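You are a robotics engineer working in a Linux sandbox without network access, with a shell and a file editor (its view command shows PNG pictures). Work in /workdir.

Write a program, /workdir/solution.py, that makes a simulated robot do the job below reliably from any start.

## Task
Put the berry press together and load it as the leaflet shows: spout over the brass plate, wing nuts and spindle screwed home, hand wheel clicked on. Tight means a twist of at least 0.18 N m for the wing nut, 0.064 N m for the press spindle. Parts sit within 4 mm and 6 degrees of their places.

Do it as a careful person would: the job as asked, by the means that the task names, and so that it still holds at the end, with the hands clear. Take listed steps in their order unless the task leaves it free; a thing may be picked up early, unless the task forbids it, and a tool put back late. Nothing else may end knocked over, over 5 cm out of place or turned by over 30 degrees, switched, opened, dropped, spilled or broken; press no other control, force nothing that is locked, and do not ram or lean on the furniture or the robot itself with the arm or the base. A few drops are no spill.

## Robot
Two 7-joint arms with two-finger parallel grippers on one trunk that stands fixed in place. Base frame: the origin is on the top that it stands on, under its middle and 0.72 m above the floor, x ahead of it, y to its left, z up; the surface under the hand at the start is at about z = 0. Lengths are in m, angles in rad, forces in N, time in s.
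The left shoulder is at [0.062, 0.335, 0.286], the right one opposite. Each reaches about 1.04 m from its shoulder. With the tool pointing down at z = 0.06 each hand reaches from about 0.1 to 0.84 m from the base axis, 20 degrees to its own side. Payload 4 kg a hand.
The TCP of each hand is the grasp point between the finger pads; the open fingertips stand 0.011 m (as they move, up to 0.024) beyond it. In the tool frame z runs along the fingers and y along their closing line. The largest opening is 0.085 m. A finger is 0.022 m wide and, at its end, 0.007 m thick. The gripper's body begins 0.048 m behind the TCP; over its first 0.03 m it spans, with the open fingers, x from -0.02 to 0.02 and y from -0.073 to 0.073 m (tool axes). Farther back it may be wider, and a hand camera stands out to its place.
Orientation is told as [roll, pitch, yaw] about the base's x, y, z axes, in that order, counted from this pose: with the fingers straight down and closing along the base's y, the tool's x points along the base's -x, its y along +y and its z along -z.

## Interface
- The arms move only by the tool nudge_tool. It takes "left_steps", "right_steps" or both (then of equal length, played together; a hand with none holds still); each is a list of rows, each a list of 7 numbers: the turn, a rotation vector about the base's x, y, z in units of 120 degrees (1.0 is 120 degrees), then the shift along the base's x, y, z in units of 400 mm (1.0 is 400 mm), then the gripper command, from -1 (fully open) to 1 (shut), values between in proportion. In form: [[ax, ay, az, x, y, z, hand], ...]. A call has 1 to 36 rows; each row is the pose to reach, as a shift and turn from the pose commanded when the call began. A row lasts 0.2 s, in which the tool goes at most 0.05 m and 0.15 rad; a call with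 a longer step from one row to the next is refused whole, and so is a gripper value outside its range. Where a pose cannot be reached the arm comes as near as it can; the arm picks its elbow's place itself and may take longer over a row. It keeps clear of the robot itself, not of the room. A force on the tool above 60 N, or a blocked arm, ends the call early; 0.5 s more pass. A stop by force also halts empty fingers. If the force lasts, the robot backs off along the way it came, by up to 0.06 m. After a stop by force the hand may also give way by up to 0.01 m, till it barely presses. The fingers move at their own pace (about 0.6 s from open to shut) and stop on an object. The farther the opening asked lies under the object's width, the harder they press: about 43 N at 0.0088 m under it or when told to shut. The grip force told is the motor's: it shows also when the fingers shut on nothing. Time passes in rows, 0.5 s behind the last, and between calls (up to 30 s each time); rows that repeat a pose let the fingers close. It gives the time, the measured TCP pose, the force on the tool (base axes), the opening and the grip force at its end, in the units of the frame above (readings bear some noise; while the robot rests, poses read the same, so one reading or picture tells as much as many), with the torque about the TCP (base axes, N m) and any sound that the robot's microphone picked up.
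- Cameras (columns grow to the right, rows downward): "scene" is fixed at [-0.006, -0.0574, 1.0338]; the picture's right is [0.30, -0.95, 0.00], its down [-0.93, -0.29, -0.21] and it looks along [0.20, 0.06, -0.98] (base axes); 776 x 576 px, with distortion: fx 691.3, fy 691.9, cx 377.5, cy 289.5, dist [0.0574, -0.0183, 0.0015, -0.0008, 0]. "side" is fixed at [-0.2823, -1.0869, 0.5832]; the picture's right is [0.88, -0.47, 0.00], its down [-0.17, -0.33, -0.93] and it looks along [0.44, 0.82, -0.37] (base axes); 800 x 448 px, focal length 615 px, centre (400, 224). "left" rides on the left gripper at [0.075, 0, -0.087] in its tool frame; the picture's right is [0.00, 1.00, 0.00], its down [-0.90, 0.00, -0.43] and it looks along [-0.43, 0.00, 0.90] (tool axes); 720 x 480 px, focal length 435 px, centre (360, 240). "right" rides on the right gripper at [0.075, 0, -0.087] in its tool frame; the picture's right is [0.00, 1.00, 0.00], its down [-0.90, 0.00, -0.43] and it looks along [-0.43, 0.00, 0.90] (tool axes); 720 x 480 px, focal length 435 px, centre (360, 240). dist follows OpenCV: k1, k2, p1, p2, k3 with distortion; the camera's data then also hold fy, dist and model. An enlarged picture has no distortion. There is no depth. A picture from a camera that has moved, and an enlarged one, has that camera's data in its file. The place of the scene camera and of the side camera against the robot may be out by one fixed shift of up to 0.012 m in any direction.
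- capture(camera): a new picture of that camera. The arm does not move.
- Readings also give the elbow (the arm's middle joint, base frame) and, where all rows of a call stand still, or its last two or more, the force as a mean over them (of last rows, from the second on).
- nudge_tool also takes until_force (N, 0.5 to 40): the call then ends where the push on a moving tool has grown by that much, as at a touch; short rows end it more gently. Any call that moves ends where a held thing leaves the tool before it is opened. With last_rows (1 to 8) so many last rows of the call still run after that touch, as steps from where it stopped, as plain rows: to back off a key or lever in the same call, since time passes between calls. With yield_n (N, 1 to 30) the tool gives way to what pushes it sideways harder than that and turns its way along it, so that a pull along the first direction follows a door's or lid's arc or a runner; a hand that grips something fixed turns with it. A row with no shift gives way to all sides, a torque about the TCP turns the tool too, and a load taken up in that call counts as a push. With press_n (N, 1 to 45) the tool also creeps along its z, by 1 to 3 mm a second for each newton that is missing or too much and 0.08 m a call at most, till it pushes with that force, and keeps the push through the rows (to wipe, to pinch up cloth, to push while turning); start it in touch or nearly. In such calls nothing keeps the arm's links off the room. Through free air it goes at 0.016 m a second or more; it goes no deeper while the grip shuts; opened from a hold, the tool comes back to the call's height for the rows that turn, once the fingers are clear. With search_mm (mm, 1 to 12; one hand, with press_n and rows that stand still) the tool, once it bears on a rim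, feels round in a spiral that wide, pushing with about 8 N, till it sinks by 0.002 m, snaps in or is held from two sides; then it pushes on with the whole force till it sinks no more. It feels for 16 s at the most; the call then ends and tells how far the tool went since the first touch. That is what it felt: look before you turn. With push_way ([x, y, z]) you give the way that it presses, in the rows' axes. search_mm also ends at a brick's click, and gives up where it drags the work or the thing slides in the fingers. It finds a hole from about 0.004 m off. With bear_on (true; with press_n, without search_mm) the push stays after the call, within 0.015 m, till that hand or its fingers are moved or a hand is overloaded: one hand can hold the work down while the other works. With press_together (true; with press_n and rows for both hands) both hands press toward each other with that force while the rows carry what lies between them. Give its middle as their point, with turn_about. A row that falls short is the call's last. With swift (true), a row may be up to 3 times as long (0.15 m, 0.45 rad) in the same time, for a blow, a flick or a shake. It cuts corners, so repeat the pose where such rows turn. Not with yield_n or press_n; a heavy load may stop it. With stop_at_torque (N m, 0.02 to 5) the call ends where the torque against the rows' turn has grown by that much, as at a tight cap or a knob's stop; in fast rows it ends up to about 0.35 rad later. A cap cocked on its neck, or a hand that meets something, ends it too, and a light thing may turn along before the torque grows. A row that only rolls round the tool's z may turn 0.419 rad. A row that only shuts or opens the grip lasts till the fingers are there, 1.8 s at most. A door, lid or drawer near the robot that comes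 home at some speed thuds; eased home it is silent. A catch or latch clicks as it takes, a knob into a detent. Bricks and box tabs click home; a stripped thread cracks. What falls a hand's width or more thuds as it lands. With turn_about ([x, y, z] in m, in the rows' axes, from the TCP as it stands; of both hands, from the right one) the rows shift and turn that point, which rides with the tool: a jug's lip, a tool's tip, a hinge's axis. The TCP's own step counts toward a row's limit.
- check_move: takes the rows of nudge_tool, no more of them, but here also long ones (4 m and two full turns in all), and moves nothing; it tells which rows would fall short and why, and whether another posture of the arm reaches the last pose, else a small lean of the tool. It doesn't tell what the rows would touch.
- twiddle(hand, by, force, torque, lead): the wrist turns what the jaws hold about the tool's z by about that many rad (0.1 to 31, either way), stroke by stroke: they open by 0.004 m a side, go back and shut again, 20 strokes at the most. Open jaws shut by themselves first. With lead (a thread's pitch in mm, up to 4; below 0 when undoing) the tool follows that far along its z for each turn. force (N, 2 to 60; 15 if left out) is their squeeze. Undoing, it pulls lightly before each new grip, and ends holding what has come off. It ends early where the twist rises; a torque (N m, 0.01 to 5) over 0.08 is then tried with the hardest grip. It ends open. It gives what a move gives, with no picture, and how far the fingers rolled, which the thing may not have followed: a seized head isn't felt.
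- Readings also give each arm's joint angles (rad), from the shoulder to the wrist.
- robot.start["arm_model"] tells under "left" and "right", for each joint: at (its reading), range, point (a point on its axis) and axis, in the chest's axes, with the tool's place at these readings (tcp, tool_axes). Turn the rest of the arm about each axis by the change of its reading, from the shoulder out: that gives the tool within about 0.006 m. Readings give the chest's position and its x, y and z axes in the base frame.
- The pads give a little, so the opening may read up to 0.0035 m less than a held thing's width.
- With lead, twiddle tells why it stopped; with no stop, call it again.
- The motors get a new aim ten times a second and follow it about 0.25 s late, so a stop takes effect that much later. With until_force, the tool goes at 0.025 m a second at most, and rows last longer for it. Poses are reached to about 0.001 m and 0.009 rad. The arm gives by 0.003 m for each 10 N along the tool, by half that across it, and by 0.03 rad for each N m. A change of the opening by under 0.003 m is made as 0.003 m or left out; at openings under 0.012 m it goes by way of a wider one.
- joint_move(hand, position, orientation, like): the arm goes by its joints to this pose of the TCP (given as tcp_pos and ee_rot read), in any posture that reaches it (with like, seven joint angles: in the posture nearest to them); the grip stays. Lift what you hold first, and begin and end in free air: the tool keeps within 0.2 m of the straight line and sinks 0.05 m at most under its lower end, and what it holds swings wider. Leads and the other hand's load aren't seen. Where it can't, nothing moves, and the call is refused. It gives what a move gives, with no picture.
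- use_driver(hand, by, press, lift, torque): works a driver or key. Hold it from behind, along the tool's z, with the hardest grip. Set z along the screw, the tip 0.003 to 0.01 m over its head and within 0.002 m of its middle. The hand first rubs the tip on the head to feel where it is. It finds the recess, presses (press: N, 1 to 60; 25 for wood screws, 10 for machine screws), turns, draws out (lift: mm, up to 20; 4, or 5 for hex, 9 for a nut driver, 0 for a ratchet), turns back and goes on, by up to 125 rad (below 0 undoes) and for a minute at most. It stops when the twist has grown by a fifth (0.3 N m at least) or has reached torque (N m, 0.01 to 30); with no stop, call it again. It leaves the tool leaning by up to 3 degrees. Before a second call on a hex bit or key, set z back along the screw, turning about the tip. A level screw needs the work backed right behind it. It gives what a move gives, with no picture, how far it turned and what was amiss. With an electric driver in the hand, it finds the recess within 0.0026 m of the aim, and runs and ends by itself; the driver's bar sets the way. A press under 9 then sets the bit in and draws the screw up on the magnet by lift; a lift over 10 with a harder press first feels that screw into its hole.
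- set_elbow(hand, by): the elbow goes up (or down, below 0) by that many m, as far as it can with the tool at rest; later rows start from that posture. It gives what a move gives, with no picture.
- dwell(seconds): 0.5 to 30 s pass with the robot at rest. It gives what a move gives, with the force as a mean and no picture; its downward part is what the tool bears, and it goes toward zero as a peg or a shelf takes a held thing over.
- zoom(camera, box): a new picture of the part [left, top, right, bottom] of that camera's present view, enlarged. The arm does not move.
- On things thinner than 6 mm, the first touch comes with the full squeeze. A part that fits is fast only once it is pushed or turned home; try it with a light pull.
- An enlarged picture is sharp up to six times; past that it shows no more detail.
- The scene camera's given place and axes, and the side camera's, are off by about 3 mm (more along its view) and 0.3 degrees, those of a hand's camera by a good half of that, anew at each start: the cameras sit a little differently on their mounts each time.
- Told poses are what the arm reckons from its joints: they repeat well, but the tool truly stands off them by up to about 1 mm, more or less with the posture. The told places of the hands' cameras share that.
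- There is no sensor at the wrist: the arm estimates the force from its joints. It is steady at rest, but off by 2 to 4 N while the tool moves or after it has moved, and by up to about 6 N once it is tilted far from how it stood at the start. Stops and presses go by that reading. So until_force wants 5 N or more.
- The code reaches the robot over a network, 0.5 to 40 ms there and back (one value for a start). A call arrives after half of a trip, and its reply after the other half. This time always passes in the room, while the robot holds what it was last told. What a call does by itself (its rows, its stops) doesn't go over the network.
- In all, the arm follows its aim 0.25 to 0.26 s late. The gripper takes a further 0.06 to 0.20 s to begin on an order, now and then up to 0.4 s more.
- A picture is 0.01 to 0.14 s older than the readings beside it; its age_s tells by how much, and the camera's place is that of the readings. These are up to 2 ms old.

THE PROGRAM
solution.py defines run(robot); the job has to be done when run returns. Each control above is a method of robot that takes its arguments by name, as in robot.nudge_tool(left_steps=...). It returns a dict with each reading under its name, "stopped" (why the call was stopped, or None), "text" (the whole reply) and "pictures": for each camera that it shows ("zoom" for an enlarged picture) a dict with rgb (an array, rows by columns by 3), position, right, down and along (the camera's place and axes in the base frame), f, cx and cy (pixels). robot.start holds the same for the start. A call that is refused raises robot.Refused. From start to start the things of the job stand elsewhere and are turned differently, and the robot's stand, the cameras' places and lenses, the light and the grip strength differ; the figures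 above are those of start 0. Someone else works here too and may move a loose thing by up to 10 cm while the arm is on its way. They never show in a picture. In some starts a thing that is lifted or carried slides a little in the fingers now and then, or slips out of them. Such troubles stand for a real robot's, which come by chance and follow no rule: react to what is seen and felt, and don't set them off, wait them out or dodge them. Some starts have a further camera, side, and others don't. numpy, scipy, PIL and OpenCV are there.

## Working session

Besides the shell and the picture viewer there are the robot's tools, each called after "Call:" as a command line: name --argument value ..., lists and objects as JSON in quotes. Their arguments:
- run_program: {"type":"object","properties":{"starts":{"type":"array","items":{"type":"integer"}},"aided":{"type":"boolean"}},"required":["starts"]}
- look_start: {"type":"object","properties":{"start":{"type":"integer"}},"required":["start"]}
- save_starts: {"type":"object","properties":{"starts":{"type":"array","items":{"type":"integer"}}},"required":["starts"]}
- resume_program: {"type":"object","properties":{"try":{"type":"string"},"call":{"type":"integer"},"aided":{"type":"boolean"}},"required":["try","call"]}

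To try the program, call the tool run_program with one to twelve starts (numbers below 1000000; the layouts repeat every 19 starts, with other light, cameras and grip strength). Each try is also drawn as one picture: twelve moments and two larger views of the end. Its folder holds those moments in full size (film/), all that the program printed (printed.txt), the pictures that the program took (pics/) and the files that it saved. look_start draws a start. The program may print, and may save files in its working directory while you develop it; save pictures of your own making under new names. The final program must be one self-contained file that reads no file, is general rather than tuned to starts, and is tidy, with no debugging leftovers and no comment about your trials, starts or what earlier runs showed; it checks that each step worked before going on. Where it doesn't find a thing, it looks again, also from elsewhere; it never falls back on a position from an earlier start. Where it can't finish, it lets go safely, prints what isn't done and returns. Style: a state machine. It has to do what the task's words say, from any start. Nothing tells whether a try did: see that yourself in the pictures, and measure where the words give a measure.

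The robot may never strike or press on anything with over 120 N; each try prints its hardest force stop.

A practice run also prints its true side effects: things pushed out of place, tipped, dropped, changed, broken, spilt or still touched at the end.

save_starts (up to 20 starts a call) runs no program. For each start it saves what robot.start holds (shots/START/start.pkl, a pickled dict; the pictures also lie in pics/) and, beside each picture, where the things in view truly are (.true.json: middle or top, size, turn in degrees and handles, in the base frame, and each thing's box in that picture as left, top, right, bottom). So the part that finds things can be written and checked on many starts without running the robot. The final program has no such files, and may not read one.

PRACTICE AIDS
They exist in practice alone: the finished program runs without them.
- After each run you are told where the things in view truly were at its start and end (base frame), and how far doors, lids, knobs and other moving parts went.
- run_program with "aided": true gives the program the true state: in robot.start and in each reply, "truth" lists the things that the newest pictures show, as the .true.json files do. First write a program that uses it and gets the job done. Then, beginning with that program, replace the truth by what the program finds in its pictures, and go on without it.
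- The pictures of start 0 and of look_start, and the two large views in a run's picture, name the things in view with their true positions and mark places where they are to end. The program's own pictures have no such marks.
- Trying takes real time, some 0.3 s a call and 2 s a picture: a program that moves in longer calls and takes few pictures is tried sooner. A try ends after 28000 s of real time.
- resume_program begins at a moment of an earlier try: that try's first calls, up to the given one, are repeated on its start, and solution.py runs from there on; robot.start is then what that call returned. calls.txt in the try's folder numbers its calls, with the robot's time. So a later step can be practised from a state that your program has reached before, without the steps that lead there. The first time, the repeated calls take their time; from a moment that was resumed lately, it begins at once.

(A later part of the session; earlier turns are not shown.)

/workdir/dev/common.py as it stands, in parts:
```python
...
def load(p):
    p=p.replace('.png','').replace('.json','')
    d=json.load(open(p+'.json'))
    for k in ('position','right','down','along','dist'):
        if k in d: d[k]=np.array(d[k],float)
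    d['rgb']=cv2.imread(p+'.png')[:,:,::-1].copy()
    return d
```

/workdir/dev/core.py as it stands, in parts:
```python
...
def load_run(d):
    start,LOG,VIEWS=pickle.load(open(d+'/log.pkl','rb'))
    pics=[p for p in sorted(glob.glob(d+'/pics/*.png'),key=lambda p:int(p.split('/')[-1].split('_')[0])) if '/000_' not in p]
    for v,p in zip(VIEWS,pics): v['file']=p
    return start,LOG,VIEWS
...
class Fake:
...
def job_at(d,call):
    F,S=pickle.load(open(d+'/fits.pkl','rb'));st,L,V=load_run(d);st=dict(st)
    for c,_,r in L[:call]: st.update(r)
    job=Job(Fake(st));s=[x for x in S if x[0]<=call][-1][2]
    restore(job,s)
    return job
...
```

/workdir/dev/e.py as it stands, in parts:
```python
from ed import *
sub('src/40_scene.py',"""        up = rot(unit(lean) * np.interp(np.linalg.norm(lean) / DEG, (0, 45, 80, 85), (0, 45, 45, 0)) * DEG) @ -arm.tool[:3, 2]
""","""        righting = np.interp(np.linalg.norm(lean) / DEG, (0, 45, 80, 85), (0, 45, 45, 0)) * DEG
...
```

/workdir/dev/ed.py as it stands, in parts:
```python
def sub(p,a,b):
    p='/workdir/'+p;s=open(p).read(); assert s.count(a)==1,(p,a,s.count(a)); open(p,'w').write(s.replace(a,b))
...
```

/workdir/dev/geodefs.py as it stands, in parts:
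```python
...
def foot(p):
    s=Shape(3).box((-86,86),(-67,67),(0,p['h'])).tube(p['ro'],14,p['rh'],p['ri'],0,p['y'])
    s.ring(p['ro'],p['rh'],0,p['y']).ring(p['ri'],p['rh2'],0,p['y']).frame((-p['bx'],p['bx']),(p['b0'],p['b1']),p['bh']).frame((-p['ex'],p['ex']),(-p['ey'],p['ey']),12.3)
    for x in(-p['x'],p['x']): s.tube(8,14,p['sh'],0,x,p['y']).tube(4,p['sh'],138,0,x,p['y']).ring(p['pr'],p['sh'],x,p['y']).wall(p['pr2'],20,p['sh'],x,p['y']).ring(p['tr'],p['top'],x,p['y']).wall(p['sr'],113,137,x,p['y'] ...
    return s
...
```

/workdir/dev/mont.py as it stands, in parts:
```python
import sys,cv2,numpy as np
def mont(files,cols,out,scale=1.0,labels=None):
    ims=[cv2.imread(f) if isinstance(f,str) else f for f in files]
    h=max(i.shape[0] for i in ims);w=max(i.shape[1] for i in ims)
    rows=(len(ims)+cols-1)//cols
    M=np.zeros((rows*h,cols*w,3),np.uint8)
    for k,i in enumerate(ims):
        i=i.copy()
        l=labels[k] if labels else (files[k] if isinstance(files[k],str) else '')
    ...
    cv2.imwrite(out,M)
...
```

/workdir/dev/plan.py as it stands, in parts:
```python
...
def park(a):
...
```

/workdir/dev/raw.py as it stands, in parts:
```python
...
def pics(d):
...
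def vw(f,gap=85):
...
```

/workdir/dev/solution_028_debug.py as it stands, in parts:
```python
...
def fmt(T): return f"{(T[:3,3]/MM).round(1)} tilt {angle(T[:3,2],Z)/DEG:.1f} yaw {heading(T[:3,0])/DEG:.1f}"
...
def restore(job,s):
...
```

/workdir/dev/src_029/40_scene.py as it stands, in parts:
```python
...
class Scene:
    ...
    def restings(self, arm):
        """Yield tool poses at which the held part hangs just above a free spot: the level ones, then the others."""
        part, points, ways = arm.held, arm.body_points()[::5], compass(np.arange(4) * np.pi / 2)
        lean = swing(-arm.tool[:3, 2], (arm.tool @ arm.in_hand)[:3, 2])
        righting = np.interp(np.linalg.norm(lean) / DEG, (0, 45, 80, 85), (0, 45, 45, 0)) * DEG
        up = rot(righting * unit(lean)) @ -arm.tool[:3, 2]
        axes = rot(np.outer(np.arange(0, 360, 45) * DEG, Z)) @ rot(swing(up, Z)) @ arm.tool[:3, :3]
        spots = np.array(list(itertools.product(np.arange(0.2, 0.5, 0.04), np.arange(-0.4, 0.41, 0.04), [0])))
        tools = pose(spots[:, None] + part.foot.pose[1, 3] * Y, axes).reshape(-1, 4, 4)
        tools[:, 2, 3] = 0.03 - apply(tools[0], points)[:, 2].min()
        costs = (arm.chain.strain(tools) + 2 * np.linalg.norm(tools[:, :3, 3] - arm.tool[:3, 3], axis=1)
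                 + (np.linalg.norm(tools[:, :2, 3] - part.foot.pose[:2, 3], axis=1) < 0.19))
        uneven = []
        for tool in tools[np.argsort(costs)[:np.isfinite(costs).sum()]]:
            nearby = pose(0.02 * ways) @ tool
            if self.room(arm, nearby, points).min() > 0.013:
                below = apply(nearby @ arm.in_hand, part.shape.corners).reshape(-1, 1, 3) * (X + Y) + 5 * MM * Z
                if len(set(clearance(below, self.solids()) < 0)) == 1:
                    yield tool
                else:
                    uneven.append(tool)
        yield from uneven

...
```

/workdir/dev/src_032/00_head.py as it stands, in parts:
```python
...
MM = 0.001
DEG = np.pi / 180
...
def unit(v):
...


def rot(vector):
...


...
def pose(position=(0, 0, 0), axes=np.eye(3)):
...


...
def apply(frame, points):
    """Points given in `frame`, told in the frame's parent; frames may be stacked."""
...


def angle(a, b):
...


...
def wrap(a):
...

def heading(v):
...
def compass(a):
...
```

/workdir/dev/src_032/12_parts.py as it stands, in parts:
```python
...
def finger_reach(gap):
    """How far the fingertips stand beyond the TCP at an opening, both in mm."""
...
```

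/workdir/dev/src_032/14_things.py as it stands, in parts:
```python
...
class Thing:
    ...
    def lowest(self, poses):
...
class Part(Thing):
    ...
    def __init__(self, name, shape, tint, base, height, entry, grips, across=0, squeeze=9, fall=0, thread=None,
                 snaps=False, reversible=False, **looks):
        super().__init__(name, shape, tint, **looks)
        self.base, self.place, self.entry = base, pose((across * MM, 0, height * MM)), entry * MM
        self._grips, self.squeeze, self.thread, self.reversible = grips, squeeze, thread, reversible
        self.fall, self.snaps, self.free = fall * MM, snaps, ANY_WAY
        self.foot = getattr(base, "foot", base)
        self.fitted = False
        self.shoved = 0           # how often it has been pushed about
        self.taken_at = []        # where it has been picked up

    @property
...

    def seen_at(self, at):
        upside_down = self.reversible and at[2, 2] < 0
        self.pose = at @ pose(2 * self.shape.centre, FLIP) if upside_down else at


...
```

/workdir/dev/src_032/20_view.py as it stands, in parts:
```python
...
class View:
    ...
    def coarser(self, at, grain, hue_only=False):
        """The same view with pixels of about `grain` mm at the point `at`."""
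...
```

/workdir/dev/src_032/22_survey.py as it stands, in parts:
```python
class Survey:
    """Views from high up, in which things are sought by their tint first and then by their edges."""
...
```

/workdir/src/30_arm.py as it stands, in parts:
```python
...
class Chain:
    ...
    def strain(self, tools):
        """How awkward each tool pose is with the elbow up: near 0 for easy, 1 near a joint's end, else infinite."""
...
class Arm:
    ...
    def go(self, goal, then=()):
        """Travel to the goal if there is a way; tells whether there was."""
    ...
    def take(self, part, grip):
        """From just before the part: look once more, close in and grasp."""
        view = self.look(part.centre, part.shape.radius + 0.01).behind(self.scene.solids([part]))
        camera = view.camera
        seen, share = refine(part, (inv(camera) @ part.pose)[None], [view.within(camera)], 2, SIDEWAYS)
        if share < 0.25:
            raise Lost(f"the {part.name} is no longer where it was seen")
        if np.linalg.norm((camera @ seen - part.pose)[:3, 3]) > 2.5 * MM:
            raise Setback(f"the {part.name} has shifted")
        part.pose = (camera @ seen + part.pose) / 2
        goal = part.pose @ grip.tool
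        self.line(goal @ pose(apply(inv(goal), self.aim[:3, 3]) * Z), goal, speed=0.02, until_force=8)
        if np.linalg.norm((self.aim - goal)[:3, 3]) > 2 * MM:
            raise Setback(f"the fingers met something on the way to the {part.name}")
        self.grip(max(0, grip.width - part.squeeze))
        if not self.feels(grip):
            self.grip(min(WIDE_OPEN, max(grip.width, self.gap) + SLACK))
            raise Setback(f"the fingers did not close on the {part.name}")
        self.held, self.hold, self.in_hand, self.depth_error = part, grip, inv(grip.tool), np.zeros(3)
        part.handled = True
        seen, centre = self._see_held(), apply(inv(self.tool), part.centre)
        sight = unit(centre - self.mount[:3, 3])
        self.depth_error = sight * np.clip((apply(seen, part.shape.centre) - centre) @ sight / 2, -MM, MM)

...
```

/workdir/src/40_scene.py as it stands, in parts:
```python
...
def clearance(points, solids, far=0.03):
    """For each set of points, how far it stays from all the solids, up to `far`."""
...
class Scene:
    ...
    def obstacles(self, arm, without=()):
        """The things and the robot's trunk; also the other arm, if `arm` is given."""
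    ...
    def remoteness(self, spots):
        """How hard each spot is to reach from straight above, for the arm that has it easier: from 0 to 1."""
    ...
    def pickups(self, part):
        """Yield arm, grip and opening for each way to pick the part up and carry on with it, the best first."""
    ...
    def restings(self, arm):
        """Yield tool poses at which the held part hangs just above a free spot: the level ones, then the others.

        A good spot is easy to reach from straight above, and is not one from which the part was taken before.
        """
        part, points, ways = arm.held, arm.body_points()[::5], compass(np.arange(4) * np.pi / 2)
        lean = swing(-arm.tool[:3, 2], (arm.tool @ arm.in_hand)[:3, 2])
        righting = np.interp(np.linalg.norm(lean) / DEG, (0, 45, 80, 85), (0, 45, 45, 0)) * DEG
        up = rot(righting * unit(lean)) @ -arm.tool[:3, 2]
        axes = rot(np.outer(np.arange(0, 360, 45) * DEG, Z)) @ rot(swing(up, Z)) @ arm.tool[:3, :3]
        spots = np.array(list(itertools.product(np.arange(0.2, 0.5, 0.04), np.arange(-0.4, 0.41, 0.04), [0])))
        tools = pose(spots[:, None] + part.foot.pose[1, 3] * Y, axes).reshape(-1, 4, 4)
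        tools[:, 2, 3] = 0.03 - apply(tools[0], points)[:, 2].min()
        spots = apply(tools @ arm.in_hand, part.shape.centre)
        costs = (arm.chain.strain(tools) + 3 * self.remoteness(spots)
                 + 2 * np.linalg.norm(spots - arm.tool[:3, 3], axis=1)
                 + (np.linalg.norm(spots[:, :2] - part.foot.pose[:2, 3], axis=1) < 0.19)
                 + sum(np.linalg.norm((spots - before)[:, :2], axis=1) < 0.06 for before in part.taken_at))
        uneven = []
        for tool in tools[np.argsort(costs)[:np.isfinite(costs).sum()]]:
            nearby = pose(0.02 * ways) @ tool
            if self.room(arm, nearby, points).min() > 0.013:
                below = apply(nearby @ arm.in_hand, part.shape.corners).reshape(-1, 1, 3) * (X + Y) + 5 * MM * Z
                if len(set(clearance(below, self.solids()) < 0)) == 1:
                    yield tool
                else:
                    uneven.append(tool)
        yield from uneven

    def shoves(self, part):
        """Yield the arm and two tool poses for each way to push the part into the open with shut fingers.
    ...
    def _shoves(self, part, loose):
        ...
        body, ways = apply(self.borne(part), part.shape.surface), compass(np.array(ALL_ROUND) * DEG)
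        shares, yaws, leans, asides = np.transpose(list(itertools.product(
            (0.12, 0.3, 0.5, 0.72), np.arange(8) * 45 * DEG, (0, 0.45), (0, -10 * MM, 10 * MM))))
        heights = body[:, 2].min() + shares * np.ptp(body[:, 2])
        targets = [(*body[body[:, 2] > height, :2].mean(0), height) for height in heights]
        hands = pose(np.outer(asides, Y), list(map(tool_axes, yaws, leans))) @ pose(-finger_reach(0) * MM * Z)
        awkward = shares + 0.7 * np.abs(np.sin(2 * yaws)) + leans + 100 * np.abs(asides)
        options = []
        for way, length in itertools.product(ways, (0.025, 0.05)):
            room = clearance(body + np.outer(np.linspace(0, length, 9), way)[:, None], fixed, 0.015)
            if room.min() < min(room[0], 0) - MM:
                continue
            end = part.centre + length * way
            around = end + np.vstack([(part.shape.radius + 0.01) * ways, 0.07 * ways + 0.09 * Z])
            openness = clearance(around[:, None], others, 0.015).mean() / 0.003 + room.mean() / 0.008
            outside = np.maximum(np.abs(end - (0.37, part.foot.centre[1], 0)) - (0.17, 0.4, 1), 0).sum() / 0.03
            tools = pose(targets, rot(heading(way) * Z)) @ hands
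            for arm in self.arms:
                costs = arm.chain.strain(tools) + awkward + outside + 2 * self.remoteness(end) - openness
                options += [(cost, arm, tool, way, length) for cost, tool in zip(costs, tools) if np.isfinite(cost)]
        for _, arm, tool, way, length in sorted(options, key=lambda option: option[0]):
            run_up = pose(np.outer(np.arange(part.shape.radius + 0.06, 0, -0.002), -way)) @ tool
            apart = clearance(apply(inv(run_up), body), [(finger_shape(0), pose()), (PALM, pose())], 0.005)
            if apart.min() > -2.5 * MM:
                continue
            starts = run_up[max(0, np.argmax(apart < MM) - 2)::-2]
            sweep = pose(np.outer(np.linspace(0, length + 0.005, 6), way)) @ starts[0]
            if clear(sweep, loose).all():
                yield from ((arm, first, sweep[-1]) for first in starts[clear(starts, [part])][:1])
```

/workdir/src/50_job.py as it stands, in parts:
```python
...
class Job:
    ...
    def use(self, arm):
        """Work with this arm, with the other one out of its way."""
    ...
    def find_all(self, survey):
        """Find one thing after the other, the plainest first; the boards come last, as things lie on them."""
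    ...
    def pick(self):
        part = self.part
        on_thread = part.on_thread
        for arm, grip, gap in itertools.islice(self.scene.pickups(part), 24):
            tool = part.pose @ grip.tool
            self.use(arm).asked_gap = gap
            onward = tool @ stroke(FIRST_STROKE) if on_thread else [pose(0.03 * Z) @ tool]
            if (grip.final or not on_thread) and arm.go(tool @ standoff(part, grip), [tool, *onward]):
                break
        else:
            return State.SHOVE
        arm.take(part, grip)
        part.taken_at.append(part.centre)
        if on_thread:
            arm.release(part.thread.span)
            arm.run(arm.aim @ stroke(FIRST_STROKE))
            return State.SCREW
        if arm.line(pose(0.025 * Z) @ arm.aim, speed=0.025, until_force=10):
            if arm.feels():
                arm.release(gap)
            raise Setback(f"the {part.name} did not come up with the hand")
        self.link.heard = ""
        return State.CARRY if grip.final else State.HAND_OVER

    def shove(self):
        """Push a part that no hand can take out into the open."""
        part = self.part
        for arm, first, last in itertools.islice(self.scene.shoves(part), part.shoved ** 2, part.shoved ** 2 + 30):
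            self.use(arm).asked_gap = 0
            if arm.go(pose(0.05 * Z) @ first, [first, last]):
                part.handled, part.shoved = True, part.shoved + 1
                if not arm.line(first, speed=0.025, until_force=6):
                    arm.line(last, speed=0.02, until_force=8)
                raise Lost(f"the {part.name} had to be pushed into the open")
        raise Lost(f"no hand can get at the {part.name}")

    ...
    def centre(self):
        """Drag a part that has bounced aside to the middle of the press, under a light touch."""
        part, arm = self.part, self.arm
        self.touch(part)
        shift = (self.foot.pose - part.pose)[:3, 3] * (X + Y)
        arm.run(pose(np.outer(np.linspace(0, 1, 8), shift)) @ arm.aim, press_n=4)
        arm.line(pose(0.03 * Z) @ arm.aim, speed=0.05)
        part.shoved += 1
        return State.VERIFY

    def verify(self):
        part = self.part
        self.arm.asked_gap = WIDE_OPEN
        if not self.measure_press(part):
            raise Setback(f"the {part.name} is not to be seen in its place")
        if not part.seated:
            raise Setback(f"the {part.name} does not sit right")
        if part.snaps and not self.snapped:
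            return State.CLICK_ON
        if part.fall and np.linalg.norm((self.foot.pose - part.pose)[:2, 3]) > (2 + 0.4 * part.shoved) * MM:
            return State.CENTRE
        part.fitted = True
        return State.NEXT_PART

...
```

View /workdir/view/a.png

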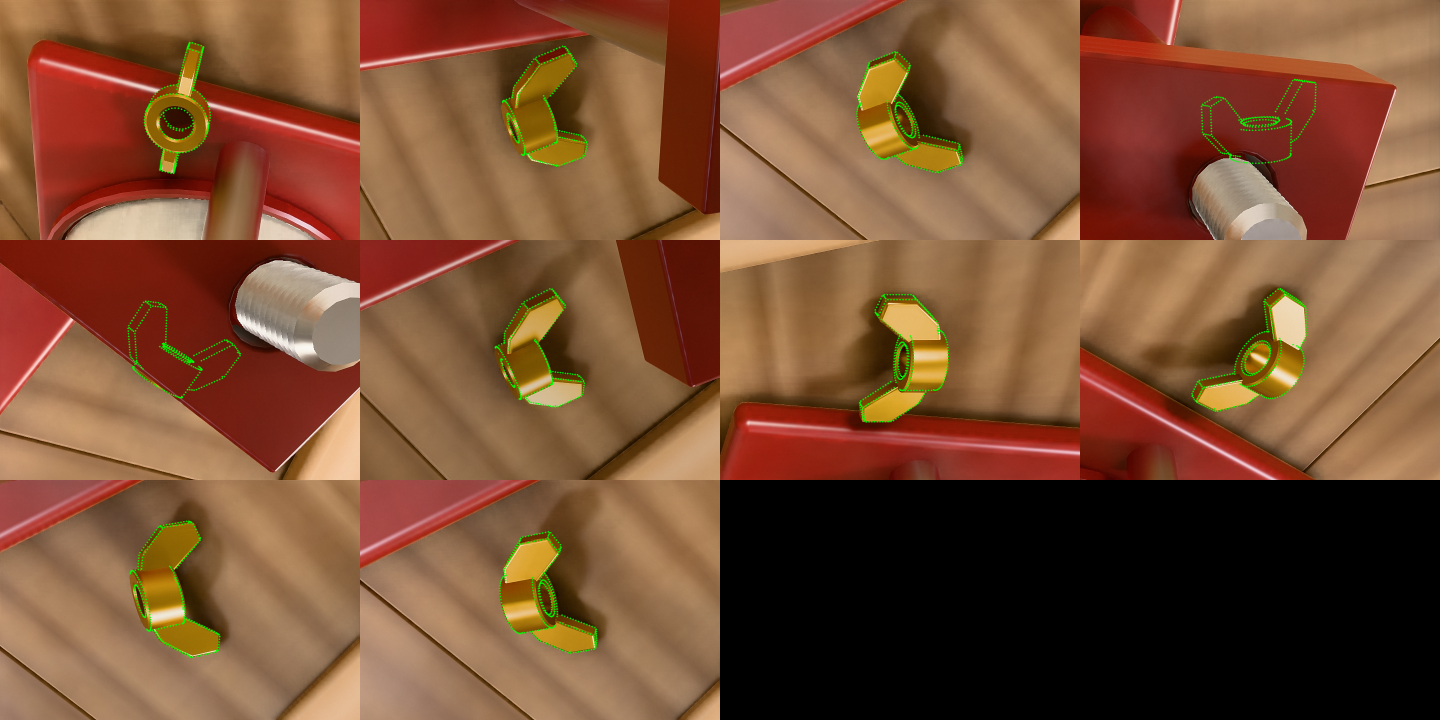

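```bash
cd /workdir/dev && export OMP_NUM_THREADS=1 OPENBLAS_NUM_THREADS=1; cat > t46.py <<'E'
from plan import *
def job102():
    S=pickle.load(open('../runs/028_start64/fits.pkl','rb'))[1];n=[s[0] for s in S if s[1]=='pick' and sum(s[2]['fitted'])==8][0]
    job=job_at('../runs/028_start64',n)
    for a in job.scene.arms: park(a)
    return job
if __name__=='__main__':
  job=job102();p=job.part
  for i,at in enumerate(pickle.load(open('p102.pkl','rb'))):
    p.pose=at
    for sh in sorted({0,i}):
        t=time.time()
        for k,(arm,first,last) in enumerate(itertools.islice(job.scene.shoves(p),sh**2,sh**2+30)):
            park(arm);job.use(arm).asked_gap=0
            if arm.go(pose(.05*Z)@first,[first,last]): break
        v=(last-first)[:3,3];tip=apply(first,finger_reach(0)*MM*Z);rel=rot(-heading(v)*Z)@(tip-p.centre)
        print(i,(p.centre/MM).round(),'shoved',sh,k,arm.name,'way',round(heading(v)/DEG),'len',round(np.linalg.norm(v)/MM),'tip rel',(rel/MM).round(1),'lean',round(angle(first[:3,2],-Z)/DEG),'yawrel',round(wrap(heading(first[:3,0])-heading(v))/DEG),f"{time.time()-t:.0f}s")
E
python t46.py
```

```text
0 [338.  42.  17.] shoved 0 0 left way -135 len 55 tip rel [-27.4  -0.7   4.3] lean 26 yawrel 90 3s
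1 [318.  24.   8.] shoved 0 0 left way 180 len 55 tip rel [-21.   -6.5   3.5] lean 26 yawrel 90 4s
1 [318.  24.   8.] shoved 1 0 right way 180 len 55 tip rel [-21.   -6.5   3.5] lean 26 yawrel 90 6s
2 [306.  23.   9.] shoved 0 0 left way 180 len 55 tip rel [-31.7  -4.   -3.2] lean 26 yawrel 90 1s
2 [306.  23.   9.] shoved 2 0 right way 180 len 30 tip rel [-31.7  -4.   -3.2] lean 26 yawrel 90 4s
3 [291.  25.   8.] shoved 0 0 left way 180 len 55 tip rel [-24.4  -4.   -2.4] lean 26 yawrel 90 2s
3 [291.  25.   8.] shoved 3 0 left way 165 len 55 tip rel [-19.6  -5.9   1.4] lean 26 yawrel 90 5s
4 [299.  21.   7.] shoved 0 0 left way 180 len 55 tip rel [-23.6  -6.7   1.4] lean 26 yawrel 90 2s
4 [299.  21.   7.] shoved 4 0 right way 180 len 30 tip rel [-21.9  -6.7   5. ] lean 26 yawrel 90 7s
5 [306.  16.   9.] shoved 0 0 left way 180 len 55 tip rel [-24.2  -6.6  -0. ] lean 26 yawrel 90 2s
5 [306.  16.   9.] shoved 5 0 right way 180 len 30 tip rel [-28.2  -6.6  -0. ] lean 26 yawrel 135 9s
6 [327.  17.   9.] shoved 0 0 left way 180 len 55 tip rel [-24.1  -7.1   3.6] lean 26 yawrel 90 2s
6 [327.  17.   9.] shoved 6 0 left way 165 len 55 tip rel [-18.2  -7.    3.6] lean 26 yawrel 135 23s
7 [311.  20.   9.] shoved 0 0 left way 180 len 55 tip rel [-24.2  -6.8   0. ] lean 26 yawrel 90 2s
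7 [311.  20.   9.] shoved 7 0 left way 165 len 55 tip rel [-18.3  -6.4   3.6] lean 26 yawrel 135 20s
8 [315.  17.   8.] shoved 0 0 left way 180 len 55 tip rel [-23.8  -1.7  -1.2] lean 26 yawrel 90 2s
8 [315.  17.   8.] shoved 8 0 left way 150 len 30 tip rel [-21.2  -0.5  -1.2] lean 26 yawrel 90 10s
9 [300.  24.   8.] shoved 0 0 left way 180 len 55 tip rel [-26.4  -6.3   3.5] lean 26 yawrel 90 4s
9 [300.  24.   8.] shoved 9 0 left way 165 len 30 tip rel [-32.7  -6.8   3.5] lean 26 yawrel 45 29s
```

```bash
cd /workdir && for s in 616 671 727 791 847 906 963 1020 1077 1138; do awk -v s=$s 'NR>=s && NR<=s+11 {if(NR>s) printf "%s:%s %.1f  ", $1, substr($4,1,2), $2-t; t=$2} END{print ""}' runs/035_start102/calls.txt; done
```

```text
617:ch 4.3  618:nu 3.4  619:nu 2.5  620:nu 3.3  621:nu 1.0  622:ch 0.1  623:nu 4.7  624:nu 0.8  625:ch 0.0  626:nu 1.8  627:ca 0.0  
672:ch 19.4  673:nu 4.1  674:nu 4.0  675:nu 2.5  676:nu 2.2  677:nu 0.9  678:ch 0.2  679:nu 5.7  680:nu 0.8  681:ch 0.0  682:nu 1.7  
728:ch 11.8  729:nu 5.1  730:jo 3.7  731:ch 0.1  732:nu 4.9  733:nu 2.6  734:nu 2.1  735:nu 1.2  736:ch 0.2  737:nu 4.2  738:nu 1.4  
792:ch 10.3  793:nu 5.5  794:nu 2.5  795:nu 1.7  796:nu 1.1  797:ch 0.1  798:nu 4.3  799:nu 4.1  800:nu 0.7  801:ch 0.1  802:nu 1.7  
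848:ch 11.0  849:nu 4.1  850:ch 2.9  851:nu 5.0  852:nu 4.2  853:nu 2.5  854:nu 1.6  855:nu 0.9  856:ch 0.2  857:nu 4.1  858:nu 4.0  
907:ch 11.3  908:nu 4.1  909:nu 3.9  910:nu 2.6  911:nu 2.1  912:nu 1.1  913:ch 0.2  914:nu 6.3  915:jo 3.9  916:nu 0.8  917:ch 0.0  
964:ch 22.8  965:nu 5.7  966:ch 0.2  967:nu 4.8  968:nu 2.7  969:nu 2.2  970:nu 0.9  971:ch 0.1  972:nu 4.2  973:nu 1.4  974:ch 0.0  
1021:ch 28.2  1022:nu 5.2  1023:ch 0.2  1024:nu 4.5  1025:nu 2.8  1026:nu 2.2  1027:nu 1.1  1028:ch 0.2  1029:nu 3.9  1030:nu 1.3  1031:ch 0.1  
1078:ch 17.7  1079:nu 4.2  1080:jo 6.8  1081:ch 0.3  1082:nu 5.9  1083:nu 6.3  1084:nu 2.8  1085:nu 2.1  1086:nu 0.9  1087:ch 0.2  1088:nu 5.9  
1139:ch 30.1  1140:nu 4.9  1141:nu 4.7  1142:nu 2.8  1143:nu 2.1  1144:nu 1.0  1145:ch 0.1  1146:nu 4.4  1147:nu 3.9  
```

```bash
cd /workdir/dev && export OMP_NUM_THREADS=1 OPENBLAS_NUM_THREADS=1; cat > t47.py <<'E'
from t46 import *
from raw import pics,vw
d='../runs/035_start102';pic,C=pics(d);job=job102();p=job.part;P=pickle.load(open('p102.pkl','rb'))
print([(t.name,(t.centre/MM).round()) for t in job.parts[7:9]])
rng=np.random.default_rng(0)
for i in (1,2,3,4,5):
  for rep in range(3):
    p.pose=pose(rng.normal(0,.7*MM,3))@P[i];sh=i
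    for k,(arm,first,last) in enumerate(itertools.islice(job.scene.shoves(p),sh**2,sh**2+30)):
            park(arm);job.use(arm).asked_gap=0
            if arm.go(pose(.05*Z)@first,[first,last]): break
    v=(last-first)[:3,3];tip=apply(first,finger_reach(0)*MM*Z);rel=rot(-heading(v)*Z)@(tip-p.centre)
    print(i,(p.centre/MM).round(),'shoved',sh,k,arm.name,'way',round(heading(v)/DEG),'len',round(np.linalg.norm(v)/MM),'tip rel',(rel/MM).round(1),'lean',round(angle(first[:3,2],-Z)/DEG))
p.pose=P[1];p.handled=True;job.setbacks[p]=3
V=[vw(pic[c]) if 'zoom' not in pic[c] else vw(pic[c]).coarser(job.foot.centre,1) for c in pic if 680<c<=717]
job.find_all(Survey(V,job.scene.trunk))
for t in job.scene.things:
    if not getattr(t,'fitted',0): print('  ',t.name,t.pose is not None and (fmt(t.pose)))
E
python t47.py; grep -n "def mast_shape" -A6 ../src/12_parts.py
```

```text
[('wing nut', array([377., 192., 133.])), ('wing nut', array([390., -14.,   9.]))]
1 [318.  24.   8.] shoved 1 0 right way 180 len 55 tip rel [-21.   -6.5   3.5] lean 26
1 [318.  24.   8.] shoved 1 0 right way 180 len 55 tip rel [-21.   -6.5   3.5] lean 26
1 [319.  25.   8.] shoved 1 0 left way -165 len 55 tip rel [-12.7   3.5   4. ] lean 26
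2 [305.  22.   9.] shoved 2 0 right way 180 len 30 tip rel [-31.7  -4.   -3.2] lean 26
2 [304.  22.   8.] shoved 2 0 left way 180 len 55 tip rel [-29.2  -6.6   0.1] lean 26
2 [305.  22.   9.] shoved 2 0 right way -165 len 30 tip rel [-28.5  -5.9   3.5] lean 26
3 [292.  26.   8.] shoved 3 0 right way 180 len 55 tip rel [-29.5  -6.9   5.6] lean 26
3 [292.  24.   8.] shoved 3 0 left way 165 len 55 tip rel [-19.6  -5.9   1.2] lean 26
3 [292.  25.   8.] shoved 3 0 right way 180 len 55 tip rel [-29.5  -6.9   6.1] lean 26
4 [298.  20.   7.] shoved 4 0 right way -165 len 30 tip rel [-25.6  -6.5   4.8] lean 26
4 [298.  21.   7.] shoved 4 0 right way -165 len 30 tip rel [-25.6  -6.5   5.1] lean 26
4 [299.  21.   7.] shoved 4 0 left way 165 len 30 tip rel [-20.2  -6.6   4.7] lean 26
5 [306.  16.   9.] shoved 5 0 right way 180 len 55 tip rel [-25.2  -3.6  -3.2] lean 26
5 [307.  15.  10.] shoved 5 0 left way 150 len 30 tip rel [-20.8  -6.   -0. ] lean 26
5 [307.  17.   9.] shoved 5 0 left way 150 len 30 tip rel [-21.5  -2.8  -3.2] lean 26
   press foot [351.7 131.2   0. ] tilt 0.0 yaw -111.2
   leaflet [615.5 159.2   0. ] tilt 0.0 yaw 0.2
   socket [ 430.2 -216.     9.1] tilt 0.0 yaw -82.3
   wing nut [294.   28.2   8.7] tilt 95.2 yaw 58.9
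   press spindle [ 576.1 -182.7   11.3] tilt 74.2 yaw -179.5
   hand wheel [365.1 511.8  11.7] tilt 0.6 yaw -57.7
   board [ 354.9 -140.9    0. ] tilt 0.0 yaw 0.0
   board [348.9 406.    0. ] tilt 0.0 yaw -173.6
113:def mast_shape():
114-    """The robot's own mast, between the arms."""
115-    s = Shape(10).tube(60, 0, 90).box((-120, 90), (-35, 35), (80, 125))
116-    return s.hull([(x + dx, y, z) for x, z in ((0, 100), (-150, 800)) for dx in (-30, 30) for y in (-30, 30)])
117-
118-
119-def finger_reach(gap):
```

```bash
cd /workdir && cat > solution.py <<'E'
def run(robot):
    print('\n'.join(l for l in robot.start['text'].split('\n') if not any(k in l for k in ('elbow','chest','joint','torque'))))
    for c in ('left','right'): robot.capture(camera=c)
E
```

```text
(no output)
```

Call:
resume_program --try "035_start102" --call 910

```text
start 102: the program ran to its end; ended at 1494 s after 2 calls; force stops 0; side effects: none; picture: runs/036_start102/film.png
truly, at the start (base frame, m): press foot middle [0.344, 0.129, 0.07], turned -111.0 degrees; juice pan middle [0.352, 0.378, 0.022], turned 56.0 degrees; strainer plate middle [0.197, 0.32, 0.014], turned -177.0 degrees; slatted cage middle [0.171, 0.468, 0.036], turned 35.0 degrees; berry pouch middle [0.2, -0.04, 0.024], turned 54.0 degrees; press plate middle [0.221, -0.263, 0.022], turned -165.0 degrees; thrust block middle [0.203, -0.179, 0.016], turned -169.0 degrees; press yoke middle [0.342, -0.145, 0.019], turned -90.0 degrees; wing nut middle [0.291, -0.003, 0.007], turned -157.0 degrees; wing nut middle [0.39, -0.014, 0.01], turned 161.0 degrees; press spindle middle [0.588, -0.154, 0.012], turned -18.0 degrees; hand wheel middle [0.364, 0.514, 0.019], turned 151.0 degrees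; left berry press parts board middle [0.349, 0.408, 0.005], turned -83.0 degrees; right berry press parts board middle [0.357, -0.145, 0.019], turned -90.0 degrees; berry press leaflet middle [0.616, 0.162, 0.133], turned -90.0 degrees
truly, at the end (base frame, m): press foot middle [0.344, 0.13, 0.07], turned -111.0 degrees; juice pan middle [0.339, 0.131, 0.026], turned -111.0 degrees; strainer plate middle [0.35, 0.127, 0.025], turned -127.0 degrees; slatted cage middle [0.35, 0.127, 0.052], turned -115.0 degrees; berry pouch middle [0.352, 0.128, 0.05], turned 47.0 degrees; press plate middle [0.351, 0.127, 0.08], turned -142.0 degrees; thrust block middle [0.351, 0.126, 0.089], turned 143.0 degrees; press yoke middle [0.35, 0.127, 0.121], turned -111.0 degrees; wing nut middle [0.304, 0.018, 0.008], turned -107.0 degrees; wing nut middle [0.375, 0.191, 0.133], turned -118.0 degrees; press spindle middle [0.588, -0.154, 0.012], turned -18.0 degrees; hand wheel middle [0.364, 0.514, 0.019], turned 151.0 degrees; right berry press parts board middle [0.357, -0.145, 0.019], turned -90.0 degrees; berry press leaflet middle [0.616, 0.162, 0.133], turned -90.0 degrees; left berry press parts board middle [0.349, 0.408, 0.005], turned -83.0 degrees
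time: 1493.6
left_tcp_pos: [0.2773, 0.021, 0.0298]
left_ee_rot: [0.0, -0.45, 1.309]
left_force: [2.0, -1.0, 0.5]
left_finger_gap: 0.0
left_gripper_force: 29.4
right_tcp_pos: [0.43, -0.4702, 0.3802]
right_ee_rot: [0.002, -0.002, 2.794]
right_force: [-0.6, 0.5, 0.7]
right_finger_gap: 0.0852
right_gripper_force: 0.1
```

Call:
resume_program --try "035_start102" --call 911

```text
start 102: the program ran to its end; ended at 1496 s after 2 calls; force stops 0; side effects: none; picture: runs/037_start102/film.png
truly, at the start (base frame, m): press foot middle [0.344, 0.129, 0.07], turned -111.0 degrees; juice pan middle [0.352, 0.378, 0.022], turned 56.0 degrees; strainer plate middle [0.197, 0.32, 0.014], turned -177.0 degrees; slatted cage middle [0.171, 0.468, 0.036], turned 35.0 degrees; berry pouch middle [0.2, -0.04, 0.024], turned 54.0 degrees; press plate middle [0.221, -0.263, 0.022], turned -165.0 degrees; thrust block middle [0.203, -0.179, 0.016], turned -169.0 degrees; press yoke middle [0.342, -0.145, 0.019], turned -90.0 degrees; wing nut middle [0.291, -0.003, 0.007], turned -157.0 degrees; wing nut middle [0.39, -0.014, 0.01], turned 161.0 degrees; press spindle middle [0.588, -0.154, 0.012], turned -18.0 degrees; hand wheel middle [0.364, 0.514, 0.019], turned 151.0 degrees; left berry press parts board middle [0.349, 0.408, 0.005], turned -83.0 degrees; right berry press parts board middle [0.357, -0.145, 0.019], turned -90.0 degrees; berry press leaflet middle [0.616, 0.162, 0.133], turned -90.0 degrees
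truly, at the end (base frame, m): press foot middle [0.344, 0.13, 0.07], turned -111.0 degrees; juice pan middle [0.339, 0.131, 0.026], turned -111.0 degrees; strainer plate middle [0.35, 0.127, 0.025], turned -127.0 degrees; slatted cage middle [0.35, 0.127, 0.052], turned -115.0 degrees; berry pouch middle [0.352, 0.128, 0.05], turned 47.0 degrees; press plate middle [0.351, 0.127, 0.08], turned -142.0 degrees; thrust block middle [0.351, 0.126, 0.089], turned 143.0 degrees; press yoke middle [0.35, 0.127, 0.121], turned -111.0 degrees; wing nut middle [0.329, 0.017, 0.008], turned -105.0 degrees; wing nut middle [0.375, 0.191, 0.133], turned -118.0 degrees; press spindle middle [0.588, -0.154, 0.012], turned -18.0 degrees; hand wheel middle [0.364, 0.514, 0.019], turned 151.0 degrees; right berry press parts board middle [0.357, -0.145, 0.019], turned -90.0 degrees; berry press leaflet middle [0.616, 0.162, 0.133], turned -90.0 degrees; left berry press parts board middle [0.349, 0.408, 0.005], turned -83.0 degrees
time: 1495.7
left_tcp_pos: [0.306, 0.0134, 0.0303]
left_ee_rot: [0.002, -0.452, 1.309]
left_force: [-0.3, 1.2, -0.3]
left_finger_gap: 0.0
left_gripper_force: 29.4
right_tcp_pos: [0.43, -0.4702, 0.3802]
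right_ee_rot: [0.002, -0.002, 2.794]
right_force: [-0.5, 0.5, 0.7]
right_finger_gap: 0.0852
right_gripper_force: 0.1
```

```bash
cd /workdir && cp dev/final_035.py solution.py; python dev/mont.py view/a.png 2 0.9 runs/036*/pics/*.png runs/037*/pics/*.png
```

```text
(no output)
```

View /workdir/view/a.png

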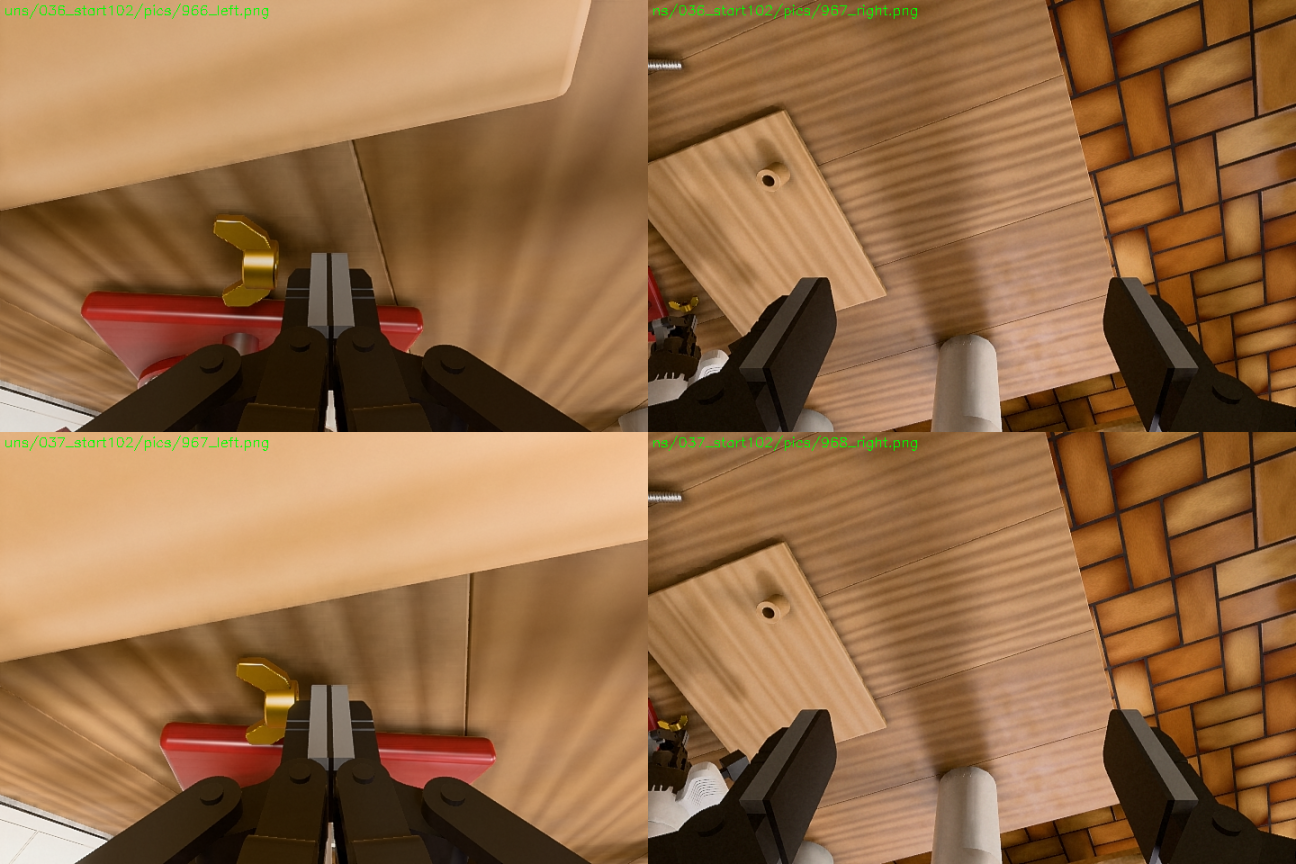

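```bash
cd /workdir/dev && export OMP_NUM_THREADS=1 OPENBLAS_NUM_THREADS=1; cp -r ../src src_035; cat > t48.py <<'E'
"""wedged parts: t48.py make | t48.py FROM STEP"""
from plan import *
import os
runs=sorted(glob.glob('../runs/028_*'));SN={d:pickle.load(open(d+'/fits.pkl','rb'))[1] for d in runs};ST={d:dict(load_run(d)[0]) for d in runs}
def base(d,n):
    job=Job(Fake(dict(ST[d])));restore(job,pickle.loads(pickle.dumps([s for s in SN[d] if s[0]==n][-1][2])));return job
if sys.argv[1]=='make':
    rng=np.random.default_rng(5);cases=[]
    d='../runs/028_start64';n=[s[0] for s in SN[d] if s[1]=='pick' and sum(s[2]['fitted'])==8][0]
    cases+=[(d,n,at) for at in pickle.load(open('p102.pkl','rb'))[::2]]
    while len(cases)<45:
        d=runs[rng.integers(len(runs))];S=[s for s in SN[d] if s[1]=='pick'];n=S[rng.integers(len(S))][0];job=base(d,n);p=job.part
        if p.name=='wing nut' and rng.random()<.5: continue
        tilt={'wing nut':rng.choice([0,90,122]),'press spindle':rng.choice([79,90])}.get(p.name,0)
        R=rot(rng.uniform(0,6.3)*Z)@rot(tilt*DEG*X)@rot((20*DEG if tilt==90 else 0)*Z);w=compass(rng.uniform(0,6.3))
        for r in np.arange(.06,.2,.003):
            T=pose(job.foot.pose[:3,3]+r*w-R@p.shape.centre,R);T=pose(-p.lowest(T)*Z)@T
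            if clearance(apply(T,p.shape.surface)[None],job.scene.obstacles(None,[p]))[0]>.0005: break
        else: continue
        p.pose=T
        if next(job.scene.pickups(p),None) is None: cases.append((d,n,T))
    pickle.dump(cases,open('wedged.pkl','wb'));sys.exit()
for i,(d,n,T) in list(enumerate(pickle.load(open('wedged.pkl','rb'))))[int(sys.argv[1])::int(sys.argv[2])]:
    job=base(d,n);p=job.part;p.pose=T;rng=np.random.default_rng(i);B=[b.pose for b in job.boards];out=[];t=time.time();c0=(p.centre/MM).round()
    for r in range(6):
        for b,q in zip(job.boards,B): b.pose=pose(rng.normal(0,.003,3)*(X+Y)+(i<5)*.004*Y)@q
        for a in job.scene.arms: park(a)
        if next(job.scene.pickups(p),None) and r: out.append('OK');break
        skip=p.shoved**2 if not hasattr(p,'lay_at') else 0
        for k,(arm,first,last) in enumerate(itertools.islice(job.scene.shoves(p),skip,skip+30)):
            job.use(arm).asked_gap=0
            if arm.go(pose(.05*Z)@first,[first,last]): break
        else: out.append('noshove');break
        if hasattr(p,'lay_at'): p.lay_at.append(p.centre)
        else: p.shoved+=1
        v=(last-first)[:3,3];p.pose=pose(unit(v)*(np.linalg.norm(v)-.005)*rng.uniform(.7,1))@p.pose;out.append(f"{heading(v)/DEG:.0f}:{np.linalg.norm(v)/MM:.0f}")
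    print(i,p.name,c0,*out,f"{time.time()-t:.0f}s",flush=True)
E
time python t48.py make; (timeout 450 python t48.py 0 2 > w1.txt 2>&1 & timeout 450 python t48.py 1 2 > w2.txt 2>&1; wait); sort -n w1.txt w2.txt | tee w_old.txt
```

```text
Still running in the background as job /tmp/bash_jobs.1000/6ea28779eef1 (pid 10884).
```

```bash
J=/tmp/bash_jobs.1000/6ea28779eef1; for i in $(seq 55); do [ -f $J/rc ] && break; sleep 10; done; cat $J/rc $J/stdout $J/stderr; ls -la /workdir/dev/wedged.pkl /workdir/dev/w1.txt; cmp /workdir/solution.py /workdir/dev/final_035.py
```

```text
real	22m11.976s
user	20m32.346s
sys	0m6.536s
-rw-r--r-- 1 agent agent  197 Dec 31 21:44 /workdir/dev/w1.txt
-rw-r--r-- 1 agent agent 7931 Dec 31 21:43 /workdir/dev/wedged.pklcat: /tmp/bash_jobs.1000/6ea28779eef1/rc: No such file or directory
```

```bash
J=/tmp/bash_jobs.1000/6ea28779eef1; for i in $(seq 50); do [ -f $J/rc ] && break; sleep 10; done; cat $J/rc $J/stdout
```

```text
0
0 wing nut [338.  42.  17.] -135:55 165:30 165:55 135:55 135:30 90:55 16s
1 wing nut [306.  23.   9.] 180:55 OK 5s
2 wing nut [299.  21.   7.] 180:55 OK 5s
3 wing nut [327.  17.   9.] 180:55 OK 7s
4 wing nut [315.  17.   8.] 180:55 OK 3s
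5 wing nut [404. -61.   8.] 60:55 OK 4s
6 wing nut [245.   3.   8.] 150:55 OK 5s
7 wing nut [246. -28.   7.] -15:55 0:55 OK 7s
8 wing nut [ 364. -124.    8.] -15:55 OK 6s
9 wing nut [ 257. -136.    8.] -15:55 OK 6s
10 press yoke [171. 151.   9.] 30:30 OK 2s
11 press yoke [224.   3.   9.] 105:55 OK 9s
12 wing nut [324. -79.   7.] -165:55 OK 8s
13 wing nut [ 369. -133.    8.] 45:55 15:30 OK 53s
14 hand wheel [140.   0.   9.] 150:30 -105:30 OK 118s
15 press spindle [314. -66.  12.] 165:55 OK 34s
16 wing nut [401. -78.   7.] 30:55 OK 22s
17 press spindle [119. -25.  12.] 60:30 noshove 232s
18 wing nut [299. -38.   8.] 120:55 -90:30 OK 54s
20 wing nut [118. -72.   8.] -75:55 OK 5s
22 press yoke [439.  93.   9.] 60:30 OK 5s
24 wing nut [328. 119.   8.] 90:55 OK 16s
26 wing nut [ 455. -118.    7.] 60:55 OK 5s
28 wing nut [349. -85.   7.] -15:55 15:55 OK 8s
30 wing nut [398. -19.   8.] -75:55 OK 42s
32 wing nut [421.  85.   7.] -90:55 OK 17s
```

```bash
cd /workdir/dev && export OMP_NUM_THREADS=1 OPENBLAS_NUM_THREADS=1; python - <<'E'
from ed import *
sub('src/14_things.py','''        self.shoved = 0           # how often it has been pushed about
        self.taken_at = []        # where it has been picked up
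''','''        self.drags = 0            # how often it has been dragged toward the middle of the press
        self.lay_at = []          # where it lay each time it was picked up or pushed
''')
sub('src/14_things.py','''    def seen_at(self, at):
''','''    def visits(self, spots, within):
        """How often it has been picked up or pushed from within that distance of each spot."""
        return sum(np.linalg.norm((spots - before)[..., :2], axis=-1) < within for before in self.lay_at)

    def seen_at(self, at):
''')
sub('src/40_scene.py','''        costs = (arm.chain.strain(tools) + 3 * self.remoteness(spots)
''','''        costs = (arm.chain.strain(tools) + 3 * self.remoteness(spots) + part.visits(spots, 0.06)
''')
sub('src/40_scene.py','''axis=1) < 0.19)
                 + sum(np.linalg.norm((spots - before)[:, :2], axis=1) < 0.06 for before in part.taken_at))
''','''axis=1) < 0.19))
''')
sub('src/40_scene.py','''(0.025, 0.05)):
            room = clearance(body + np.outer(np.linspace(0, length, 9), way)[:, None], fixed, 0.015)
''','''(0.025, 0.05, 0.08)):
            room = clearance(body + np.outer(np.linspace(0, length, 13), way)[:, None], fixed, 0.015)
''')
sub('src/40_scene.py','''            around = end + np.vstack([(part.shape.radius + 0.01) * ways, 0.07 * ways + 0.09 * Z])
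            openness = clearance(around[:, None], others, 0.015).mean() / 0.003 + room.mean() / 0.008
            outside = np.maximum(np.abs(end - (0.37, part.foot.centre[1], 0)) - (0.17, 0.4, 1), 0).sum() / 0.03
''','''            beside = clearance((end + (part.shape.radius + 0.01) * ways)[:, None], others, 0.015).mean()
            above, = clearance(np.array([[end + 0.09 * Z]]), others, 0.085)
            outside = np.maximum(np.abs(end - (0.37, part.foot.centre[1], 0)) - (0.17, 0.4, 1), 0).sum()
            worth = (beside / 0.003 + above / 0.025 + room.mean() / 0.008 - outside / 0.03 - length / 0.06
                     - 2 * self.remoteness(end) - part.visits(end, 0.02))
''')
sub('src/40_scene.py','awkward + outside + 2 * self.remoteness(end) - openness','awkward - worth')
sub('src/40_scene.py','np.linspace(0, length + 0.005, 6)','np.linspace(0, length + 0.005, int(length / 0.012) + 3)')
sub('src/50_job.py','part.taken_at.append','part.lay_at.append')
sub('src/50_job.py','''        """Push a part that no hand can take out into the open."""
        part = self.part
        for arm, first, last in itertools.islice(self.scene.shoves(part), part.shoved ** 2, part.shoved ** 2 + 30):
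''','''        """Push a part that no hand can take out into the open; where it has not budged, in another way."""
        part = self.part
        tried = 3 * part.visits(part.centre, 0.008) ** 2
        for arm, first, last in itertools.islice(self.scene.shoves(part), tried, tried + 30):
''')
sub('src/50_job.py','''                part.handled, part.shoved = True, part.shoved + 1
''','''                part.handled = True
                part.lay_at.append(part.centre)
''')
sub('src/50_job.py','part.shoved += 1','part.drags += 1')
sub('src/50_job.py','0.4 * part.shoved','0.4 * part.drags')
sub('dev/plan.py','taken_at','lay_at')
E
grep -n "shoved\|taken_at" ../src/*.py debug.py; python -c "
import numpy as np,itertools
v=sum(np.linalg.norm((np.zeros(3)-b)[...,:2],axis=-1)<1 for b in [np.zeros(3)]*2);print(repr(v),list(itertools.islice(range(99),3*v**2,3*v**2+2)))"
(timeout 560 python t48.py 0 2 > w1.txt 2>&1 & timeout 560 python t48.py 1 2 > w2.txt 2>&1; wait); sort -n w1.txt w2.txt
```

```text
np.int64(2) [12, 13]
0 wing nut [338.  42.  17.] -15:85 30:30 45:30 45:30 60:30 60:30 17s
1 wing nut [306.  23.   9.] 180:85 OK 6s
2 wing nut [299.  21.   7.] 180:85 OK 5s
3 wing nut [327.  17.   9.] 180:85 OK 8s
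4 wing nut [315.  17.   8.] 180:55 OK 4s
5 wing nut [404. -61.   8.] 45:55 OK 5s
6 wing nut [245.   3.   8.] 150:55 OK 5s
7 wing nut [246. -28.   7.] -15:55 0:55 OK 7s
8 wing nut [ 364. -124.    8.] -150:55 OK 5s
9 wing nut [ 257. -136.    8.] -165:85 OK 7s
10 press yoke [171. 151.   9.] 30:30 OK 3s
11 press yoke [224.   3.   9.] 105:55 OK 19s
12 wing nut [324. -79.   7.] 0:85 OK 6s
13 wing nut [ 369. -133.    8.] 45:55 15:85 OK 85s
14 hand wheel [140.   0.   9.] 150:30 -90:30 OK 151s
15 press spindle [314. -66.  12.] 165:85 OK 40s
16 wing nut [401. -78.   7.] 30:85 OK 35s
17 press spindle [119. -25.  12.] 60:30 noshove 341s
18 wing nut [299. -38.   8.] 120:85 OK 51s
20 wing nut [118. -72.   8.] -45:85 OK 6s
22 press yoke [439.  93.   9.] -90:30 30:30 OK 7s
24 wing nut [328. 119.   8.] -15:85 OK 17s
26 wing nut [ 455. -118.    7.] -30:30 OK 7s
28 wing nut [349. -85.   7.] 0:85 OK 8s
30 wing nut [398. -19.   8.] -60:55 OK 80s
32 wing nut [421.  85.   7.] 15:55 OK 17s
```

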